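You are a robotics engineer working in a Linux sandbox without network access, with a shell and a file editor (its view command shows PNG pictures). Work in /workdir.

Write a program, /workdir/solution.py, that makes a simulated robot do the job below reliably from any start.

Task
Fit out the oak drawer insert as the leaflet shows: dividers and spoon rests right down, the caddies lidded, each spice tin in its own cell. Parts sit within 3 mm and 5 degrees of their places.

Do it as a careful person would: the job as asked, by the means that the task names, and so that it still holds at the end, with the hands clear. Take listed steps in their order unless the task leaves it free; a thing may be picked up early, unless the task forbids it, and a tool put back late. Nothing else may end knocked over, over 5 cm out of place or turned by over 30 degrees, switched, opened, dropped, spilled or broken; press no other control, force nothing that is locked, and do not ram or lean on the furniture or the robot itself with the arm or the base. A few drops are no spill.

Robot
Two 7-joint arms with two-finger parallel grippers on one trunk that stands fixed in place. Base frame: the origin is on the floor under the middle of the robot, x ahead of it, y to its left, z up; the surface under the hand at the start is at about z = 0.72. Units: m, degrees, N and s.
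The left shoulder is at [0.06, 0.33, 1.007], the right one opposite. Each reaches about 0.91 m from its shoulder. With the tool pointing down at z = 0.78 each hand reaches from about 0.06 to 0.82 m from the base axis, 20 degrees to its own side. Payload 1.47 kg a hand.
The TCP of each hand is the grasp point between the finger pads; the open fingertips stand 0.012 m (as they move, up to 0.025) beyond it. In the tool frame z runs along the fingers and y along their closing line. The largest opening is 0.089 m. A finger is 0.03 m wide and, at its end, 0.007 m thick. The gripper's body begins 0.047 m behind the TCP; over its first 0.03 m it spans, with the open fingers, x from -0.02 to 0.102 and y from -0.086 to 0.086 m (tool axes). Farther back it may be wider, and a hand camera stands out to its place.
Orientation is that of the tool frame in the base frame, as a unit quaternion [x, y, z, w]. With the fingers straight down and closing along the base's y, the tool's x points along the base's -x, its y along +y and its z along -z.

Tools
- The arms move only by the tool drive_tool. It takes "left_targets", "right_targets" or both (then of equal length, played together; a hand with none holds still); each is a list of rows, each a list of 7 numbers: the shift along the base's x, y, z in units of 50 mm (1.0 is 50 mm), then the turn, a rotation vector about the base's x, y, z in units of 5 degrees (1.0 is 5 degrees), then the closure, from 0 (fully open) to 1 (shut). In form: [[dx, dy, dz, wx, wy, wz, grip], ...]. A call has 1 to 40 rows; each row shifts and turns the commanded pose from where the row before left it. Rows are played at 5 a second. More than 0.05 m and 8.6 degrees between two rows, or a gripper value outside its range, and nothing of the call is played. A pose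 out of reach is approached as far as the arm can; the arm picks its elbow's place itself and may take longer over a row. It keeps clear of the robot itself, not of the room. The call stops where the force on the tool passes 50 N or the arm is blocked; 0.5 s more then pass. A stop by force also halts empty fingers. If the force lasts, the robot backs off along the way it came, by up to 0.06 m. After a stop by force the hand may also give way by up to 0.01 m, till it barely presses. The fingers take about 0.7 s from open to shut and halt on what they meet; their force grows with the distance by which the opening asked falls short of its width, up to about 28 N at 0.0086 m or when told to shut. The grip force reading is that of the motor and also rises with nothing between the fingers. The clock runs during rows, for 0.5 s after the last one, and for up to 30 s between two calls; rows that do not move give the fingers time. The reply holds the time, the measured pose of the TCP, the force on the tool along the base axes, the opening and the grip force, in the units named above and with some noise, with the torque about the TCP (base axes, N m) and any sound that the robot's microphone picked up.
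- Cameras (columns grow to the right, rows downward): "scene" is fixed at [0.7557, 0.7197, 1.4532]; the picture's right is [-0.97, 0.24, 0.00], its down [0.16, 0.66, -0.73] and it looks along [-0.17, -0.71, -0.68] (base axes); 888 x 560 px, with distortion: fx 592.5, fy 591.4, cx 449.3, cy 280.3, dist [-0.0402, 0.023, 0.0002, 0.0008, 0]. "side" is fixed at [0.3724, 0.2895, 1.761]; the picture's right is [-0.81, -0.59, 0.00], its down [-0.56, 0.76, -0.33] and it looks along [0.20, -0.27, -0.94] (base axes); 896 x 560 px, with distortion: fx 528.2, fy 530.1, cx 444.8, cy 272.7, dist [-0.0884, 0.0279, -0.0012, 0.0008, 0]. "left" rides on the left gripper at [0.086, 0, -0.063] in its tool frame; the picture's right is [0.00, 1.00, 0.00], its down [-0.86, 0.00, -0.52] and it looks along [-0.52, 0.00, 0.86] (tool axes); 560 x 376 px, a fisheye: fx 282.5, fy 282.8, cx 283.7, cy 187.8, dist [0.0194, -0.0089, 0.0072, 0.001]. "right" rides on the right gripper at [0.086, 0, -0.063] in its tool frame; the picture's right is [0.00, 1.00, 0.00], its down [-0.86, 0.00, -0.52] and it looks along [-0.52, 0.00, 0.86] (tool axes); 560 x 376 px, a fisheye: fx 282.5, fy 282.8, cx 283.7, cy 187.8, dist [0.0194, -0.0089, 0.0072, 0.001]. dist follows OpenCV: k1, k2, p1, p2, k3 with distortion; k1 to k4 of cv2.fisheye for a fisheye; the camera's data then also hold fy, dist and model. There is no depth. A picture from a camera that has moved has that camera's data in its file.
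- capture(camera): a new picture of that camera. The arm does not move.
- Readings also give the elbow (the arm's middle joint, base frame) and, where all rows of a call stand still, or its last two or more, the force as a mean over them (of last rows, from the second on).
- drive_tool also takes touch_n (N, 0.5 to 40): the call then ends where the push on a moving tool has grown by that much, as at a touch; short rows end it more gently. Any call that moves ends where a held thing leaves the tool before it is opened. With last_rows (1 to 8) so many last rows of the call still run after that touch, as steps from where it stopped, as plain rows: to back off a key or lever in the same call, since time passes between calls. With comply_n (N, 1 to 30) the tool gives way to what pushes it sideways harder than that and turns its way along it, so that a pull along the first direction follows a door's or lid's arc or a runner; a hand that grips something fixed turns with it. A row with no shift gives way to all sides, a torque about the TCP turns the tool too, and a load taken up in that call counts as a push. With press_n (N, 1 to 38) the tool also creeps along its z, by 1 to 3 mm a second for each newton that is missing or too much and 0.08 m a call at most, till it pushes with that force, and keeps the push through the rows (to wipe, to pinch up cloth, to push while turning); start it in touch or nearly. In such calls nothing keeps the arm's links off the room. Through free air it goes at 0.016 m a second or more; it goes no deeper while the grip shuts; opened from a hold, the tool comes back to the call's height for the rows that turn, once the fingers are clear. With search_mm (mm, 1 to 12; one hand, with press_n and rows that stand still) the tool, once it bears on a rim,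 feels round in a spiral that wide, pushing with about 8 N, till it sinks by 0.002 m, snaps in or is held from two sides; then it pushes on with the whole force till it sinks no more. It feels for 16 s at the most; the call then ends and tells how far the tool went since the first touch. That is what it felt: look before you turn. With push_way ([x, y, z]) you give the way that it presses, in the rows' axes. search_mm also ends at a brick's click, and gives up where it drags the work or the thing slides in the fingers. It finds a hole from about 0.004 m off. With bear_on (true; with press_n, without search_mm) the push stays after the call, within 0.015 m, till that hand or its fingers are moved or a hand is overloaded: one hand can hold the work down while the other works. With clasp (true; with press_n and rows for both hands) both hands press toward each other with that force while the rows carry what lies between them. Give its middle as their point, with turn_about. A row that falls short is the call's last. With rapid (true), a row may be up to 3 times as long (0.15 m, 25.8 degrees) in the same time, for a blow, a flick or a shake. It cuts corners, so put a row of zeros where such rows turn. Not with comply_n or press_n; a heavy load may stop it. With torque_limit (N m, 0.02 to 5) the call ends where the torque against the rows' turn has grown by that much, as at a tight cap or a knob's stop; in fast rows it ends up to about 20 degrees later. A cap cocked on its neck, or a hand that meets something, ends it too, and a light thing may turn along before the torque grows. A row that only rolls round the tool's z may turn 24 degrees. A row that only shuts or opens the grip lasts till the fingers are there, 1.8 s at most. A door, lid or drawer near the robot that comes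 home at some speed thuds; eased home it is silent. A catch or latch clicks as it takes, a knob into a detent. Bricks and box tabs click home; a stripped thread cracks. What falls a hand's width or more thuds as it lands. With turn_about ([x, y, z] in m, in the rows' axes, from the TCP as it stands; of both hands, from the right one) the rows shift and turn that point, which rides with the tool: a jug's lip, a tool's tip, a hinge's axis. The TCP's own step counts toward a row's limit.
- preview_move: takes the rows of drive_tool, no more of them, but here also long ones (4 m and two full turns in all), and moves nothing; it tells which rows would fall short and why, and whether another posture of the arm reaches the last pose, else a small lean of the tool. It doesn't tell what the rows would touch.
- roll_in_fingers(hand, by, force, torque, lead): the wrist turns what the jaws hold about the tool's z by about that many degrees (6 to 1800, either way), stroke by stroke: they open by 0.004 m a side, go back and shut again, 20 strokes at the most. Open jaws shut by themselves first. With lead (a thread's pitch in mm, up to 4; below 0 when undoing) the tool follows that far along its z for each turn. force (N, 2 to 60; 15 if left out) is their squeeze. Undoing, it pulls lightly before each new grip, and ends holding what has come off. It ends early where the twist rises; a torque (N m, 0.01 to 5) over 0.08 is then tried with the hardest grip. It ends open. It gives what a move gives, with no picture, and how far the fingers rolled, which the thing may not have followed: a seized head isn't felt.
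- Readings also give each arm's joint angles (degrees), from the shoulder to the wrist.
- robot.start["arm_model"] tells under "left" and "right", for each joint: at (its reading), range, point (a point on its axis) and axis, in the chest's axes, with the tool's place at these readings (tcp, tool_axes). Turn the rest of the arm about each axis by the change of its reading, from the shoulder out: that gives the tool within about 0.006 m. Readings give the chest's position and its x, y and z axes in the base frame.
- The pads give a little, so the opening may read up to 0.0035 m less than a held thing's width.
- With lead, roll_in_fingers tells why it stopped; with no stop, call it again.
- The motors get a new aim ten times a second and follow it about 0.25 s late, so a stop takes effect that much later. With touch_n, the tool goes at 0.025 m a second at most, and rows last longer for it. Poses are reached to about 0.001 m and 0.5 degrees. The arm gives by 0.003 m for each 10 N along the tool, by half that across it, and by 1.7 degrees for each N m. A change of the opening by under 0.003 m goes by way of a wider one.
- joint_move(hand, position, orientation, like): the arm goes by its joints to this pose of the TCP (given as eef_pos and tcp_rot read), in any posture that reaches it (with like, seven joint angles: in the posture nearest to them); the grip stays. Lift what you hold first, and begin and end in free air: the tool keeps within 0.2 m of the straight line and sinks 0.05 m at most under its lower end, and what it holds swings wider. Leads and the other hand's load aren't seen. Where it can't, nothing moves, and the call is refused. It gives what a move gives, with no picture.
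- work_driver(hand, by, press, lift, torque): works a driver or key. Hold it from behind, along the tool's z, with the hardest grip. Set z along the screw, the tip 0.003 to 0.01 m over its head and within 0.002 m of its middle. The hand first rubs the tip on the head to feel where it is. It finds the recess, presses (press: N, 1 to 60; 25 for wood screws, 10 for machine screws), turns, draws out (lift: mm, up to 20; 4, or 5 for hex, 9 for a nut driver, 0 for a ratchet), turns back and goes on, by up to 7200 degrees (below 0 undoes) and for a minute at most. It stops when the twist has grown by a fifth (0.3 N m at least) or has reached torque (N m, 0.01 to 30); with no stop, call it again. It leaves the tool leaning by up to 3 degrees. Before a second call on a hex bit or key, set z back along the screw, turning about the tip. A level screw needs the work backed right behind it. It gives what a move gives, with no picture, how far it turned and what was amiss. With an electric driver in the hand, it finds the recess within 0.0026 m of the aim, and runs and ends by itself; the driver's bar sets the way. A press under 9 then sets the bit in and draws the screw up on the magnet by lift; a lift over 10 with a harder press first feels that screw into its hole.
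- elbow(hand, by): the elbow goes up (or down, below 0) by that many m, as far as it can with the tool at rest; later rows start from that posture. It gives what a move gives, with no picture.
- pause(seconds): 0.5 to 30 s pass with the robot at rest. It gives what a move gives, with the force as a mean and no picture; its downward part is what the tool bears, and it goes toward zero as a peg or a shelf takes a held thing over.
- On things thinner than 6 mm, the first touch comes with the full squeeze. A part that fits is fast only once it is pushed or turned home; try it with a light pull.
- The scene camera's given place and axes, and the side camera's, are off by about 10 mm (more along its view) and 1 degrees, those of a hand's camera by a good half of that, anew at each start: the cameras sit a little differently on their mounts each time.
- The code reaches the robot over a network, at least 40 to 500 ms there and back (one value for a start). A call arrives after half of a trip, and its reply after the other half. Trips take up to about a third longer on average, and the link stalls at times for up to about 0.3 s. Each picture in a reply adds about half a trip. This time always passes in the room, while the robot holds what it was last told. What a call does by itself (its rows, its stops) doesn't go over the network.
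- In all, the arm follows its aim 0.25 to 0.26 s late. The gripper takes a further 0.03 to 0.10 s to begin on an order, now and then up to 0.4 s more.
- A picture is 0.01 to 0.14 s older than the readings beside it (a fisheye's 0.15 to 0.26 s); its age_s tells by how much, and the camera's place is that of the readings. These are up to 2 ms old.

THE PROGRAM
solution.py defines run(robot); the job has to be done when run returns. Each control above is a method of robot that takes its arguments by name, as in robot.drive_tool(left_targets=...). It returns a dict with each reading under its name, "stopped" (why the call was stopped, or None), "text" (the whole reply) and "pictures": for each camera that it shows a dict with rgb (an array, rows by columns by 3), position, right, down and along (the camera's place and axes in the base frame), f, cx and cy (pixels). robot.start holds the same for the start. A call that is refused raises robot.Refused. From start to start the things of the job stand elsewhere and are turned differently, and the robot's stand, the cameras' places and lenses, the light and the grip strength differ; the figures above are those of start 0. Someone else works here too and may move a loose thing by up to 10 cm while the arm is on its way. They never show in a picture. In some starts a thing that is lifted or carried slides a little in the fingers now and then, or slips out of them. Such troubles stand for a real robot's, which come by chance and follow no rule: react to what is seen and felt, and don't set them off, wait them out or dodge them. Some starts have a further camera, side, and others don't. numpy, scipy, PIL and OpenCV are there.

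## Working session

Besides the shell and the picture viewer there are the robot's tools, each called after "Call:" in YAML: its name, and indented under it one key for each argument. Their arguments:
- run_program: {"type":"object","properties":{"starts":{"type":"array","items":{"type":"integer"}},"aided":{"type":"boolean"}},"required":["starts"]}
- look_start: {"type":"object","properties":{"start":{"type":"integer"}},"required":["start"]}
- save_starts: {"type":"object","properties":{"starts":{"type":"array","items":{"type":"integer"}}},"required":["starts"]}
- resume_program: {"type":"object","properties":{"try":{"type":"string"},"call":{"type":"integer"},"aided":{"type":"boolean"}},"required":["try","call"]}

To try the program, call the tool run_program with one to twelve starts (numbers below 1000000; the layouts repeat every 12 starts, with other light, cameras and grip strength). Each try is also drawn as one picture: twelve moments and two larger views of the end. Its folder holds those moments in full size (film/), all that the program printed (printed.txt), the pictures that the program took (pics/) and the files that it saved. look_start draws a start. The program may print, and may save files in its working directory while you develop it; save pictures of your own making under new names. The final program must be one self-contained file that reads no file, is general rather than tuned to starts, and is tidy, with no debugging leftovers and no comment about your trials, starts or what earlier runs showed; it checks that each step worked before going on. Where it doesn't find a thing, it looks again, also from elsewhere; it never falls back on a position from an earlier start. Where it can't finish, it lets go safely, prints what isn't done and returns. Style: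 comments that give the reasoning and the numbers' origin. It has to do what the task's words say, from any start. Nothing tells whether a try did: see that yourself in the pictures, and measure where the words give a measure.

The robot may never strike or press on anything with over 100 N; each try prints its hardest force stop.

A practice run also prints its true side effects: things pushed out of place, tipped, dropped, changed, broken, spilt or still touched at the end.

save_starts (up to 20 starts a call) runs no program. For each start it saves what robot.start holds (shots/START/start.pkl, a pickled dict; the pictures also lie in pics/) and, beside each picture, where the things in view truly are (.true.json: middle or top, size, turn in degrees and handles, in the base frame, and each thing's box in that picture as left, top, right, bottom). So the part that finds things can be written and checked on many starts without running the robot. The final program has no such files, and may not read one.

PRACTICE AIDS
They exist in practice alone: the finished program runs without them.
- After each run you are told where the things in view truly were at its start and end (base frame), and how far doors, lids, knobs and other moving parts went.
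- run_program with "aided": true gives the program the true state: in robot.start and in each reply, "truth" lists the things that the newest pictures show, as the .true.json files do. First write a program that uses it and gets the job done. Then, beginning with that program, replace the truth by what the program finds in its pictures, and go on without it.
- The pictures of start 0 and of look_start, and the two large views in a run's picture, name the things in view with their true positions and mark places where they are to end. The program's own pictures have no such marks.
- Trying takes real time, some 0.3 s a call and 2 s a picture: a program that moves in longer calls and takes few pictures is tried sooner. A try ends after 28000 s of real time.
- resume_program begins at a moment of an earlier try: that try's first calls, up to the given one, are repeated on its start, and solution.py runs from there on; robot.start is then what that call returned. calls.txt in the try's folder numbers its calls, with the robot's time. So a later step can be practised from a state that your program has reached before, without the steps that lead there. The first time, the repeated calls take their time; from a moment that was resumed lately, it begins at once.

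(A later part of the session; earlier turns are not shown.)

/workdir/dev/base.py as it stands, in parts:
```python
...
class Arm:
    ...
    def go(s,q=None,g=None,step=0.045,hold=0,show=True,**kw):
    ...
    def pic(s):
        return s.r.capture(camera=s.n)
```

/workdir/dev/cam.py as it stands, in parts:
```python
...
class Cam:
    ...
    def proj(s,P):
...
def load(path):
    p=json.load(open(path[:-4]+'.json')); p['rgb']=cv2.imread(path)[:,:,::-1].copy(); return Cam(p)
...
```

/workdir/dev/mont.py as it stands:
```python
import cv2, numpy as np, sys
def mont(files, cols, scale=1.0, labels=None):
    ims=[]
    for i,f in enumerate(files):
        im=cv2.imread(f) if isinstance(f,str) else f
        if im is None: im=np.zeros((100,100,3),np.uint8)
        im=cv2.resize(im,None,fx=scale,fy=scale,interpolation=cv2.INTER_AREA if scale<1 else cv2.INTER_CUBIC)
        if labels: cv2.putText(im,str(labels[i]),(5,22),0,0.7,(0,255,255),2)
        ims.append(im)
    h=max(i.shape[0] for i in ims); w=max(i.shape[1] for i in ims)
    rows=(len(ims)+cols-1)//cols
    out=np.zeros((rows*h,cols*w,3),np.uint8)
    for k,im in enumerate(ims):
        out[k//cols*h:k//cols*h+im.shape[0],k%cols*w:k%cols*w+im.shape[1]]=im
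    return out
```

View /workdir/view/a.png

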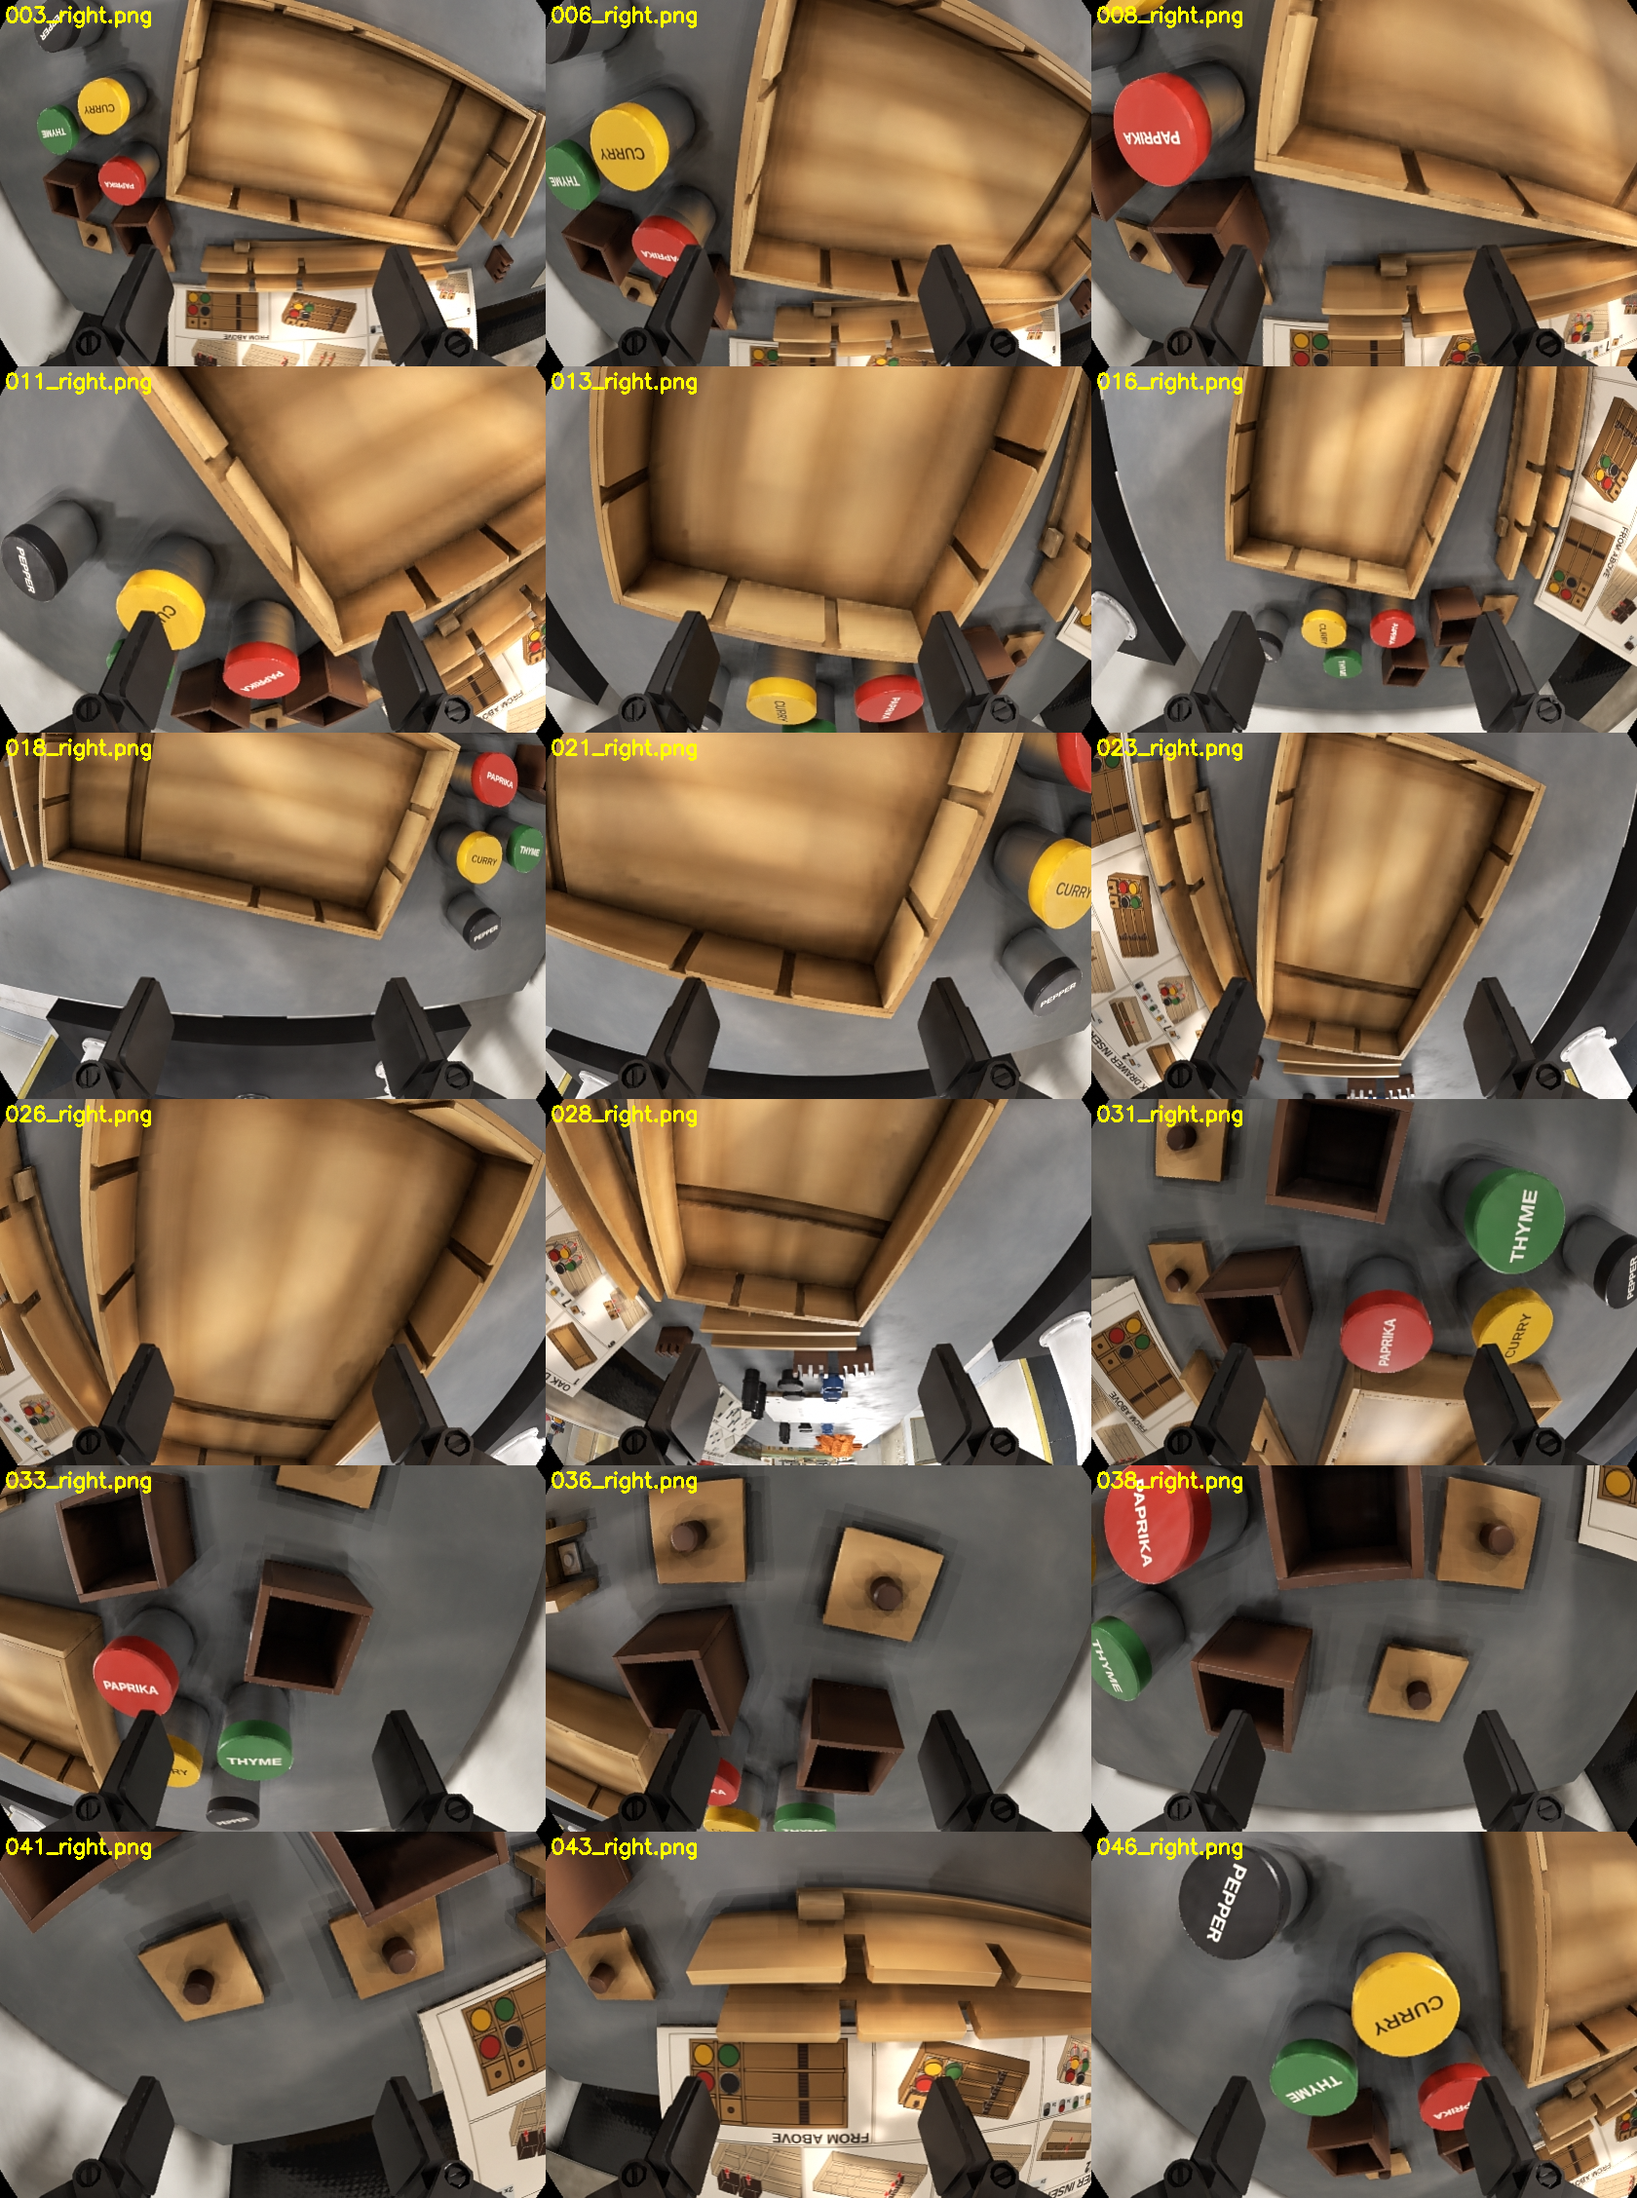

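View /workdir/view/b.png

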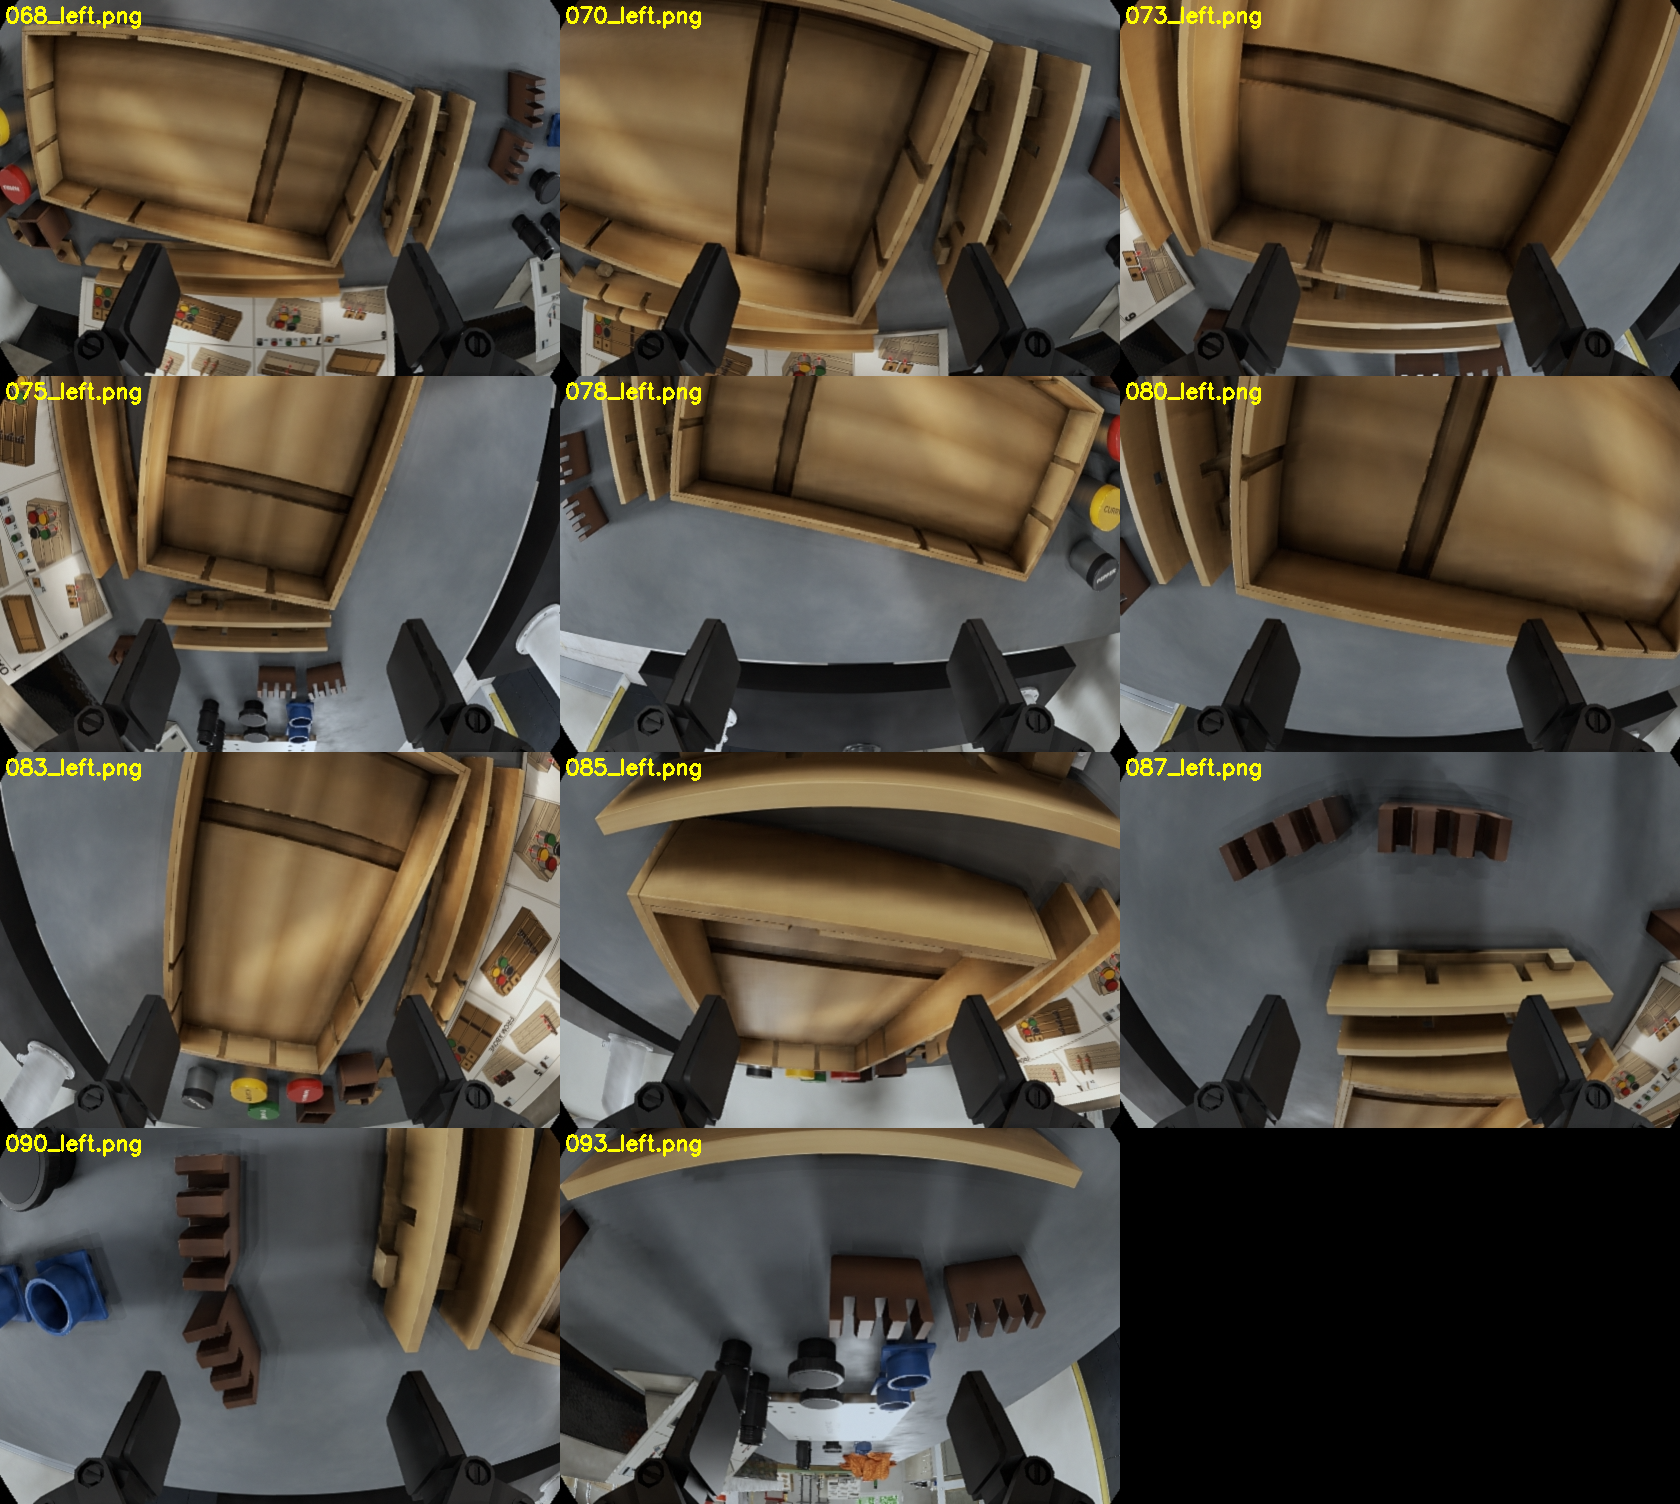

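```bash
cd /workdir; python3 -c "
import sys,glob; sys.path.insert(0,'dev')
from mont import *
def crop(f,x,y,w=130,h=100):
    return cv2.imread('runs/003_start0/pics/'+f+'.png')[y:y+h,x:x+w]
ims=[crop('008_right',280,130),crop('011_right',170,50),crop('021_right',370,20),crop('043_right',250,50),crop('026_right',430,130),crop('041_right',140,90,140,110),crop('093_left',255,115),crop('087_left',230,180),crop('031_right',170,30,150,110)]
ims=[np.clip(255*(i/255.)**0.7,0,255).astype(np.uint8) for i in ims]
cv2.imwrite('view/a.png',mont(ims,3,3.6))
"
```

```text
(no output)
```

View /workdir/view/a.png

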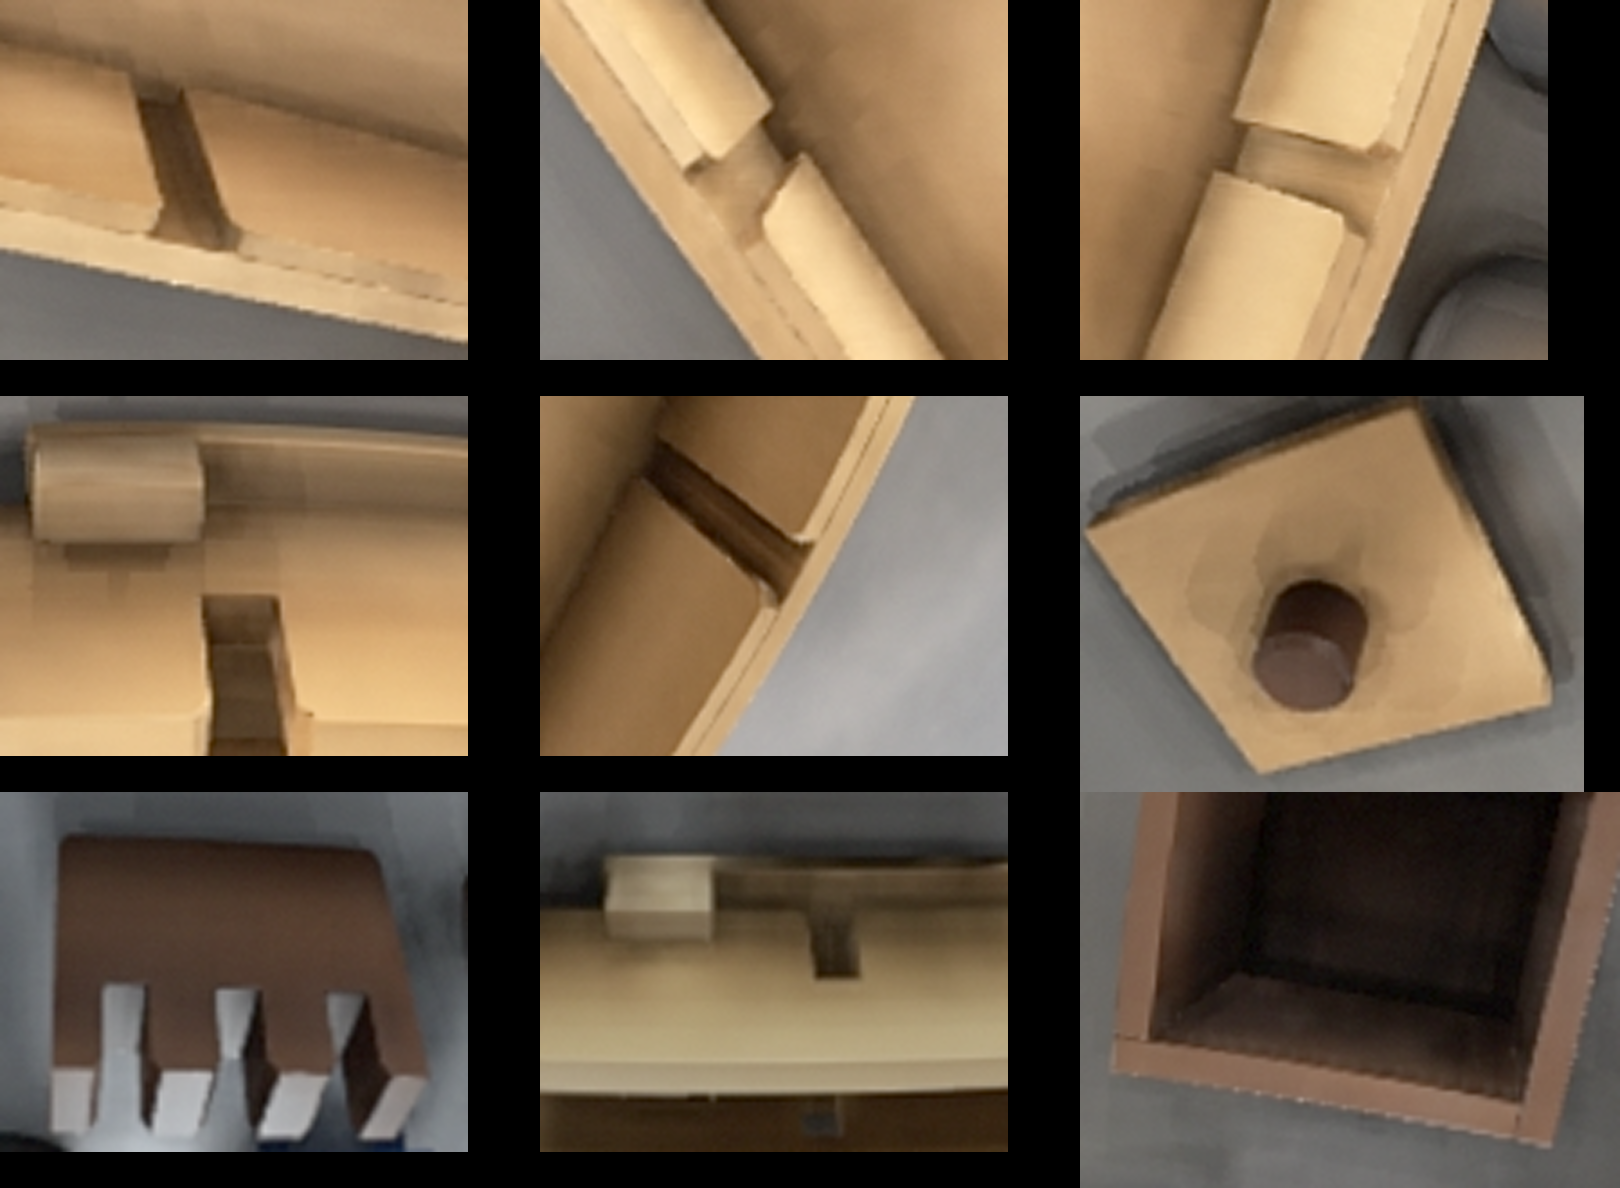

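```bash
cd /workdir; cat > dev/fit0.py <<'E'
import sys,glob,pickle; sys.path.insert(0,'dev')
from cam import *; from mont import *
from scipy.spatial.transform import Rotation as Rot
from scipy.optimize import least_squares
import copy
run=sys.argv[1]
files=sorted(glob.glob(f'{run}/pics/*_right.png'))[:13]+sorted(glob.glob(f'{run}/pics/*_left.png'))[:9]
cams=[load(f) for f in files]
side=[0 if 'right' in f else 1 for f in files]
def corr(c,h):
    d=copy.copy(c); d.pos=c.pos+h[:3]@c.R; d.R=Rot.from_rotvec(h[3:6]).as_matrix().T@c.R
    d.K=c.K.copy(); d.K[0,0]*=1+h[6]; d.K[1,1]*=1+h[6]
    return d
def place(P,x):
    return P@Rot.from_euler('z',x[3]).as_matrix().T+x[:3]
# x: pose4, dL,dW, hand 2x7
x=np.r_[0.571,-0.001,0.72,np.radians(-104),0,0,np.zeros(14)]
E=[]
for sx,sy in ((1,0),(-1,0),(0,1),(0,-1)):
    n=np.array([sx,sy,0.]); t=np.array([-sy,sx,0.]); half=0.1095 if sx else 0.199; off=0.199 if sx else 0.1095
    for s in np.arange(-half+0.005,half-0.004,0.004):
        E.append((n*off+t*s+[0,0,0.056],t,n))
P0=np.array([e[0] for e in E]); T=np.array([e[1] for e in E]); N=np.array([e[2] for e in E])
def pts(x): return place(P0+N*np.array([x[4],x[5],0])/2,x)
def warm(c):
    f=cv2.GaussianBlur(c.rgb.astype(np.float32),(0,0),0.7); return f
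F=[warm(c) for c in cams]
for it,rng in enumerate((22,14,8,4,3,3)):
    obs=[]
    for k,c0 in enumerate(cams):
        c=corr(c0,x[6+7*side[k]:13+7*side[k]]); P=pts(x); R=Rot.from_euler('z',x[3]).as_matrix()
        uv=c.proj(P); n=c.proj(P+T@R.T*1e-4)-uv; n=np.c_[-n[:,1],n[:,0]]; n/=np.linalg.norm(n,axis=1)[:,None]
        o=c.proj(P+N@R.T*1e-4)-uv; n*=np.sign((o*n).sum(1))[:,None]
        ok=(((c.pos-P)*(N@R.T)).sum(1)<-0.003)&(uv[:,0]>15)&(uv[:,0]<545)&(uv[:,1]>5)&(uv[:,1]<370)
        s=np.arange(-rng-2,rng+2.01,0.25); g=(uv[:,None]+s[None,:,None]*n[:,None]).astype(np.float32)
        pr=cv2.remap(F[k],g[...,0],g[...,1],cv2.INTER_LINEAR)
        w=pr[...,0]-pr[...,2]; d=(w[:,:-4]-w[:,4:]); 
        ch=w/(pr.sum(-1)+10)
        good=np.zeros_like(d); good[:,6:-6]=(ch[:,:-16]>0.15)&(np.abs(ch[:,16:])<0.09)
        j=np.argmax(d*good,1); i=np.arange(len(j)); ok&=(d*good)[i,j]>10
        jj=np.clip(j[:,None]+np.arange(-6,7),0,d.shape[1]-1); ww=np.maximum(d[i[:,None],jj]-0.3*d[i,j][:,None],0)
        pos=(ww*s[jj+2]).sum(1)/(ww.sum(1)+1e-9)
        obs.append((np.nonzero(ok)[0],(uv+pos[:,None]*n)[ok],n[ok]))
    def res(y,split=False):
        out=[]; P=pts(y)
        for k,(i,uv,n) in enumerate(obs):
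            out.append(((corr(cams[k],y[6+7*side[k]:13+7*side[k]]).proj(P[i])-uv)*n).sum(1))
        if split: return out
        return np.concatenate(out+[y[[12,19]]*(1e2 if it>3 else 1e6),y[4:6]*(1e2 if it>3 else 1e6)])
    r=least_squares(res,x,loss='cauchy',f_scale=max(rng/6,0.4),x_scale=0.001); x=r.x
    print(it,len(r.fun),np.median(np.abs(r.fun)).round(3),np.round(x[:3],5),np.degrees(x[3]).round(3),(x[4:6]*1e3).round(2))
    print('   ',(x[6:9]*1e3).round(2),np.degrees(x[9:12]).round(2),x[12].round(4),(x[13:16]*1e3).round(2),np.degrees(x[16:19]).round(2),x[19].round(4))
for f,r,o in zip(files,res(x,True),obs):
    print(f[-13:],len(r),[ (round(float(np.median(r[m])),2) if m.sum()>3 else None) for m in [(N[o[0]]==n).all(1) for n in ([1,0,0],[-1,0,0],[0,1,0],[0,-1,0])]])
pickle.dump(x,open('dev/x0.pkl','wb'))
E
python3 dev/fit0.py runs/003_start0
```

```text
0 2272 0.199 [ 5.7099e-01 -6.8000e-04  7.1870e-01] -103.989 [-0. -0.]
    [ 1.31 -0.71  1.98] [ 0.46  0.28 -0.  ] 0.0 [-0.84  1.7   3.82] [-0.09  0.56 -0.12] 0.0
1 2186 0.177 [ 5.7096e-01 -7.1000e-04  7.1821e-01] -103.978 [-0. -0.]
    [ 1.11 -1.01  2.38] [ 0.44  0.33 -0.  ] 0.0 [-0.92  1.31  4.2 ] [-0.14  0.57 -0.12] 0.0
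2 2157 0.171 [ 5.7097e-01 -7.0000e-04  7.1780e-01] -103.98 [-0. -0.]
    [ 1.06 -1.23  2.75] [ 0.44  0.35 -0.  ] 0.0 [-0.95  1.02  4.55] [-0.16  0.58 -0.13] 0.0
3 2109 0.164 [ 5.7096e-01 -7.0000e-04  7.1767e-01] -103.986 [-0.  0.]
    [ 1.07 -1.29  2.87] [0.44 0.35 0.  ] 0.0 [-0.98  0.89  4.66] [-0.17  0.58 -0.12] 0.0
4 2105 0.144 [ 0.57089 -0.00079  0.71773] -103.974 [-0.6  -0.32]
    [ 1.19 -1.44  2.64] [ 0.41  0.34 -0.02] 0.0018 [-0.99  0.85  4.52] [-0.17  0.57 -0.11] 0.0011
5 2105 0.142 [ 0.57089 -0.0008   0.71781] -103.973 [-0.6  -0.34]
    [ 1.18 -1.39  2.57] [ 0.42  0.34 -0.02] 0.0019 [-0.98  0.89  4.47] [-0.17  0.57 -0.11] 0.0011
000_right.png 54 [None, 0.06, 0.01, None]
003_right.png 187 [-0.09, -0.1, -0.02, -0.14]
006_right.png 93 [-0.19, -0.1, 0.11, -0.14]
008_right.png 48 [-0.07, None, -0.04, None]
011_right.png 57 [0.0, None, -0.38, None]
013_right.png 97 [0.16, None, -0.54, 0.66]
016_right.png 147 [-0.02, None, 0.3, 0.09]
018_right.png 146 [0.47, None, 0.12, -0.0]
021_right.png 98 [-0.04, None, None, -0.09]
023_right.png 157 [0.12, -0.23, 0.08, -0.09]
026_right.png 75 [0.17, None, -0.09, 0.18]
028_right.png 63 [None, -0.29, 0.11, 0.03]
031_right.png 11 [None, None, None, -0.08]
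/000_left.png 117 [-0.16, -0.11, -0.06, None]
/068_left.png 112 [0.21, -0.02, -0.01, None]
/070_left.png 50 [None, 0.14, -0.0, -0.03]
/073_left.png 42 [None, -0.43, None, -0.21]
/075_left.png 89 [None, 0.01, 0.07, 0.16]
/078_left.png 158 [-0.02, None, 0.03, 0.05]
/080_left.png 89 [None, 0.12, None, -0.04]
/083_left.png 146 [-0.19, None, 0.01, -0.11]
/085_left.png 65 [0.27, None, 0.11, 0.25]
```

```bash
cd /workdir; sed -i 's/y\[4:6\]\*(1e2 if it>3 else 1e6)\])/y[4:6]*1e6,[(y[2]-0.72)*1e6]])/; s/y\[\[12,19\]\]\*(1e2 if it>3 else 1e6)/y[[12,19]]*1e6/; s/loss=.cauchy./loss="soft_l1"/' dev/fit0.py; python3 dev/fit0.py runs/003_start0 | tail -24; cat > dev/rect.py <<'E'
import sys,glob,pickle,copy; sys.path.insert(0,'dev')
from cam import *; from mont import *
from scipy.spatial.transform import Rotation as Rot
x=pickle.load(open('dev/x0.pkl','rb'))
def cam(f):
    c=load(f'runs/003_start0/pics/{f}.png'); h=x[6:12] if 'right' in f else x[13:19]
    c.pos=c.pos+h[:3]@c.R; c.R=Rot.from_rotvec(h[3:6]).as_matrix().T@c.R; return c
def frame(p,yaw):
    R=Rot.from_euler('z',yaw,degrees=True).as_matrix(); return lambda P: P@R.T+np.array(p)
INS=frame(x[:3],np.degrees(x[3]))
def rect(f,fr,plane,val,a,b,s=8,gam=0.75):
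    c=cam(f); u,v=np.meshgrid(np.arange(a[0],a[1],1/s),np.arange(b[1],b[0],-1/s)); w=np.full_like(u,val)
    P=np.stack({'z':(u,v,w),'y':(u,w,v),'x':(w,u,v)}[plane],-1)/1e3
    m=c.proj(fr(P)).astype(np.float32); im=cv2.remap(c.rgb[:,:,::-1],m[...,0],m[...,1],cv2.INTER_CUBIC)
    im=(255*(im/255.)**gam).astype(np.uint8)
    for t in range(int(np.ceil(a[0])),int(a[1])):
        px=int(round((t-a[0])*s)); cv2.line(im,(px,0),(px,8 if t%5 else 14),(255,255,0),1)
        if t%10==0: cv2.putText(im,str(t),(px-12,28),0,0.45,(255,255,255),1)
    for t in range(int(np.ceil(b[0])),int(b[1])):
        py=int(round((b[1]-t)*s)); cv2.line(im,(0,py),(8 if t%5 else 14,py),(255,255,0),1)
        if t%10==0: cv2.putText(im,str(t),(16,py+4),0,0.45,(255,255,255),1)
        if t%5==0:
            for q in range(int(np.ceil(a[0]/5))*5,int(a[1]),5): im[min(py,im.shape[0]-1),min(int(round((q-a[0])*s)),im.shape[1]-1)]=(255,0,0)
    return im
E
python3 -c "
import sys; sys.path.insert(0,'dev')
from rect import *
ims=[rect('008_right',INS,'z',56,(30,200),(85,115)),rect('021_right',INS,'z',56,(30,200),(-115,-85)),rect('008_right',INS,'y',99.5,(30,200),(5,60)),rect('011_right',INS,'x',189,(-85,85),(5,60))]
cv2.imwrite('view/a.png',np.vstack(ims))
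"
```

```text
5 2103 0.166 [ 5.7097e-01 -7.1000e-04  7.2000e-01] -103.988 [-0.  0.]
    [ 1.1  -0.06  0.86] [0.44 0.34 0.01] 0.0 [-0.96  2.04  2.66] [-0.18  0.58 -0.12] 0.0
000_right.png 53 [None, -0.14, -0.02, None]
003_right.png 187 [-0.11, -0.26, 0.06, -0.22]
006_right.png 93 [-0.04, -0.42, 0.04, 0.01]
008_right.png 48 [0.2, None, 0.04, None]
011_right.png 58 [0.06, None, -0.49, None]
013_right.png 96 [0.07, None, -0.5, 0.45]
016_right.png 147 [0.05, None, 0.42, -0.04]
018_right.png 146 [0.45, None, -0.0, 0.02]
021_right.png 98 [0.09, None, None, -0.22]
023_right.png 155 [0.2, -0.25, 0.11, -0.14]
026_right.png 76 [0.32, None, -0.12, 0.01]
028_right.png 63 [None, 0.28, -0.06, 0.3]
031_right.png 11 [None, None, None, -0.29]
/000_left.png 118 [-0.23, 0.0, -0.16, None]
/068_left.png 112 [0.09, 0.13, -0.03, None]
/070_left.png 50 [None, 0.59, -0.09, 0.0]
/073_left.png 42 [None, -0.26, None, -0.36]
/075_left.png 89 [None, 0.16, 0.24, 0.08]
/078_left.png 158 [-0.07, None, -0.02, 0.11]
/080_left.png 89 [None, 0.77, None, -0.08]
/083_left.png 145 [-0.31, None, -0.02, -0.04]
/085_left.png 64 [0.16, None, 0.12, 0.23]
```

View /workdir/view/a.png

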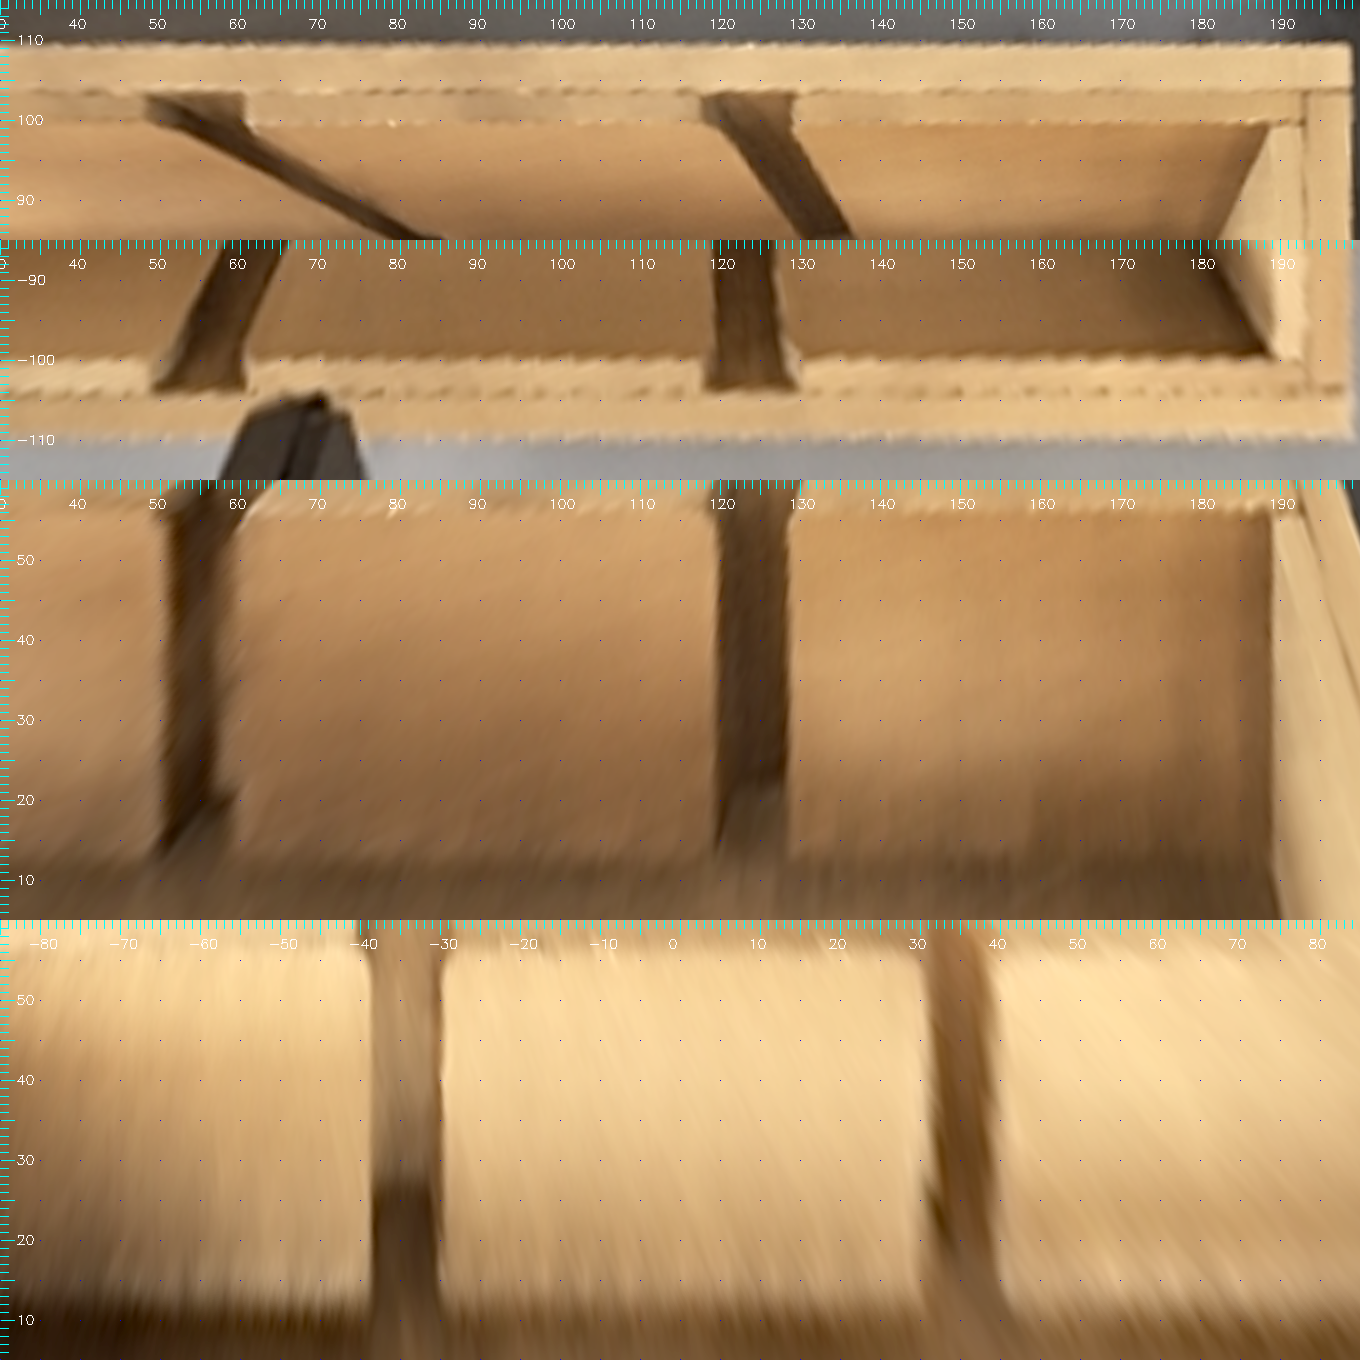

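```bash
cd /workdir; python3 -c "
import sys; sys.path.insert(0,'dev')
from rect import *
L1=frame([0.75,-0.01,0.725],-90); C1=frame([0.615,0.29,0.725],0); S=frame([0.578,0.396,0.72],-3)
ims=[rect('070_left',INS,'z',12,(-125,-70),(-25,25)),rect('080_left',INS,'z',12,(-125,-70),(-25,25)),rect('073_left',INS,'z',12,(-125,-70),(-25,25))]
a=np.hstack(ims)
b=rect('043_right',L1,'y',-4,(35,200),(-8,48))
c=rect('087_left',C1,'y',4,(-110,55),(-8,48))
d=np.hstack([rect('093_left',S,'y',-10,(-41,41),(-5,55),gam=0.5),rect('087_left',S,'z',50,(-41,42),(-30,30),gam=0.5)])
cv2.imwrite('view/a.png',np.vstack([a,b,c,d]))
"
```

```text
(no output)
```

View /workdir/view/a.png

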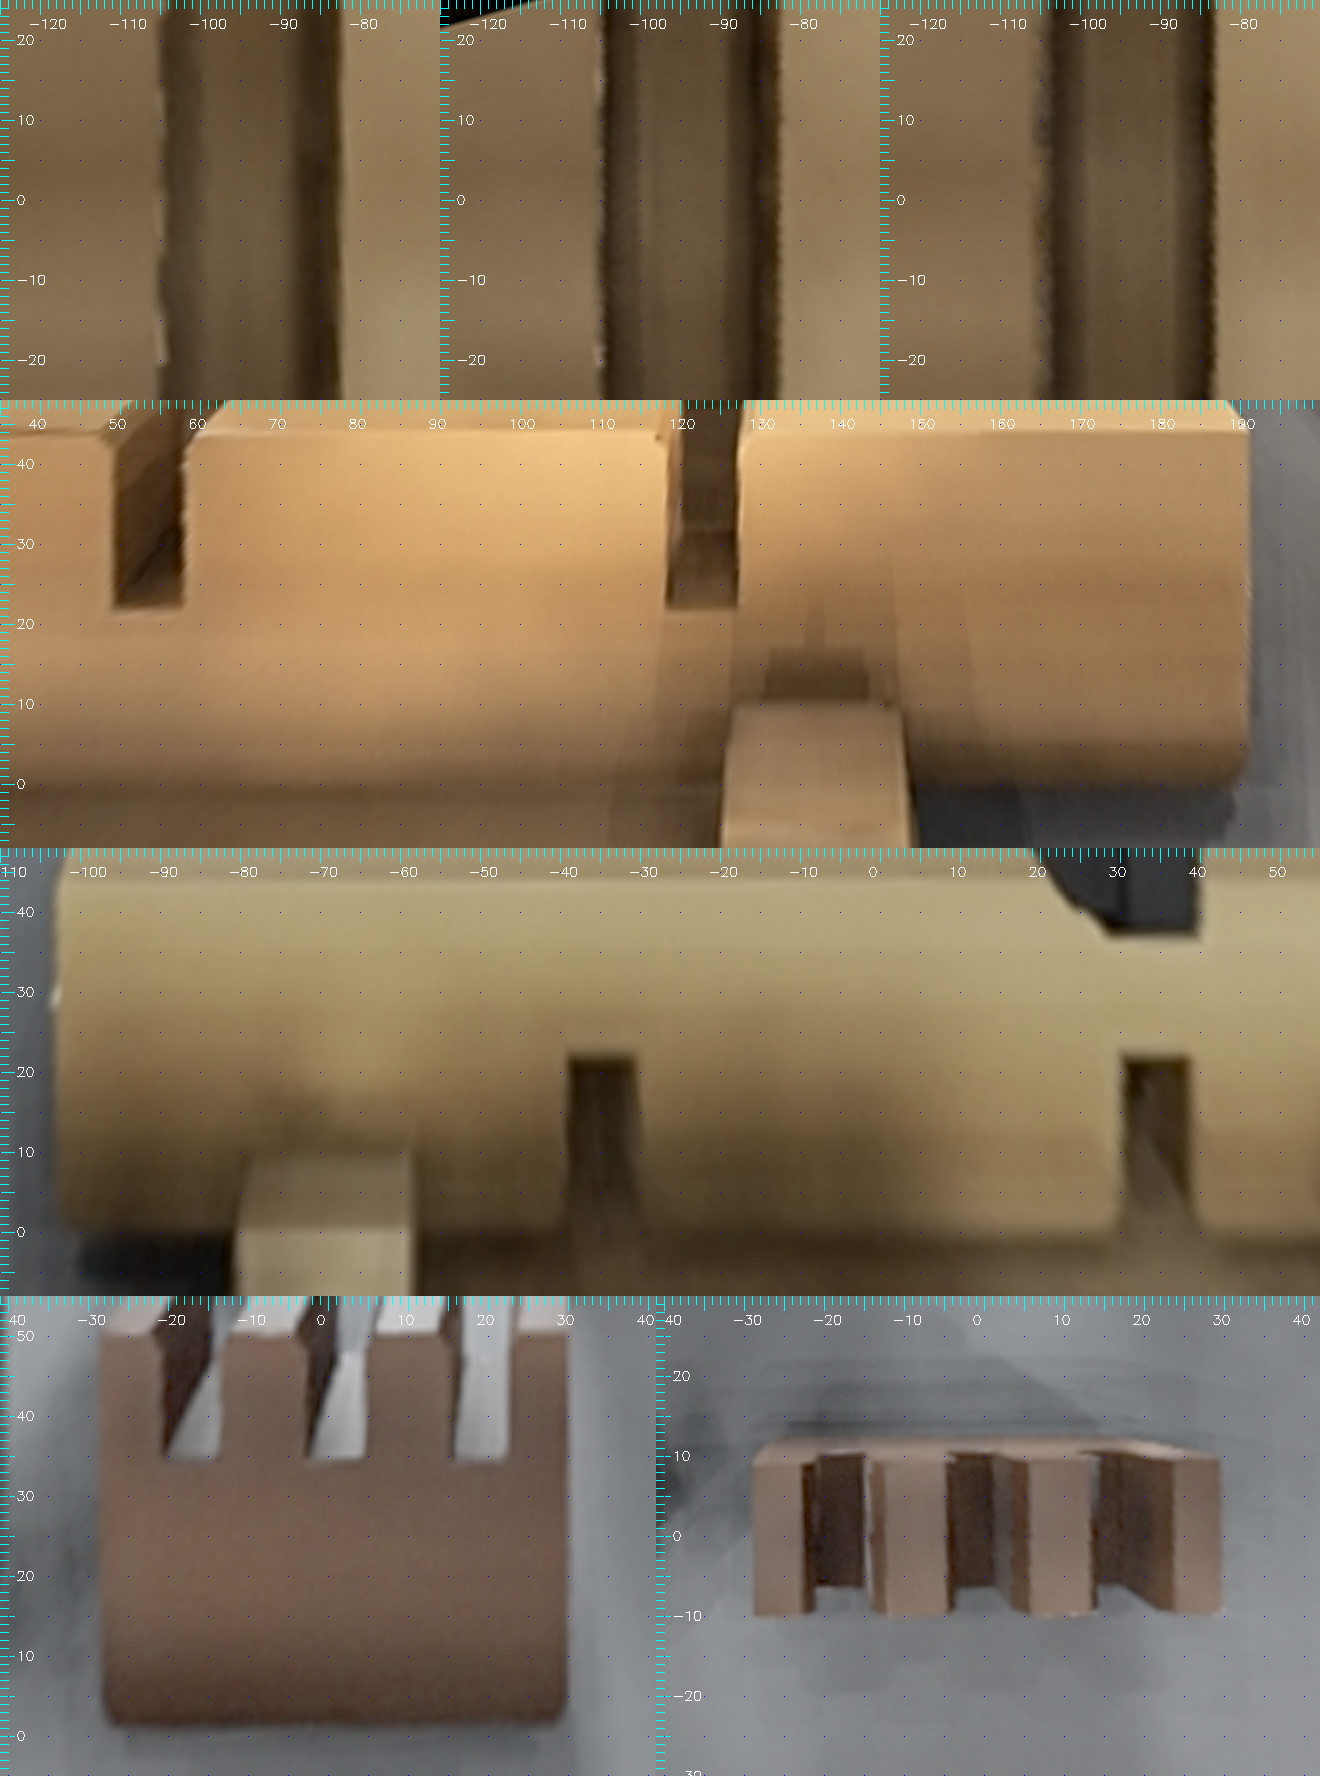

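```bash
cd /workdir; cat > dev/ex3.py <<'E'
def run(robot):
    L=Arm(robot,'left'); R=Arm(robot,'right')
    R.go([0.5,-0.14,0.92,-270])
    L.go([0.5,0.15,1.0,270]); L.go([0.5,0.03,0.99,270,59],hold=2); L.pic()
    R.go(g=0.3,hold=3); L.pic()
    R.go(g=0.8,hold=3); L.pic()
    R.go([0.5,-0.14,0.92,-180],hold=2); L.pic()
    # lid
    R.go([0.738,-0.397,0.85,-192],g=0.6)
    R.go([0.738,-0.397,0.78,-192],g=0.6,hold=2); R.pic()
    R.go([0.738,-0.397,0.76,-192],hold=2,touch_n=3)
    R.go(g=1,hold=5)
    R.go([0.738,-0.397,0.86,-192],hold=1); R.pic()
    R.go([0.5,-0.10,0.98,-180],hold=2); L.pic()
    R.go([0.5,-0.10,1.01,-270],hold=2); L.pic()
    R.go([0.738,-0.397,0.86,-192])
    R.go([0.738,-0.397,0.77,-192])
    R.go([0.738,-0.397,0.75,-192],touch_n=3,step=0.004)
    R.go(g=0.6,hold=3)
    R.go([0.738,-0.397,0.86,-192])
    R.go([0.36,-0.15,0.80,-180],g=1)
    R.go([0.36,-0.15,0.755,-180],hold=2)
    r=R.go([0.36,-0.15,0.735,-180],touch_n=3,step=0.002); print(r['text'])
    print(robot.pause(seconds=1)['text'])
    R.go([0.36,-0.15,0.80,-180],hold=2)
E
cat dev/base.py dev/ex3.py > solution.py
```

```text
(no output)
```

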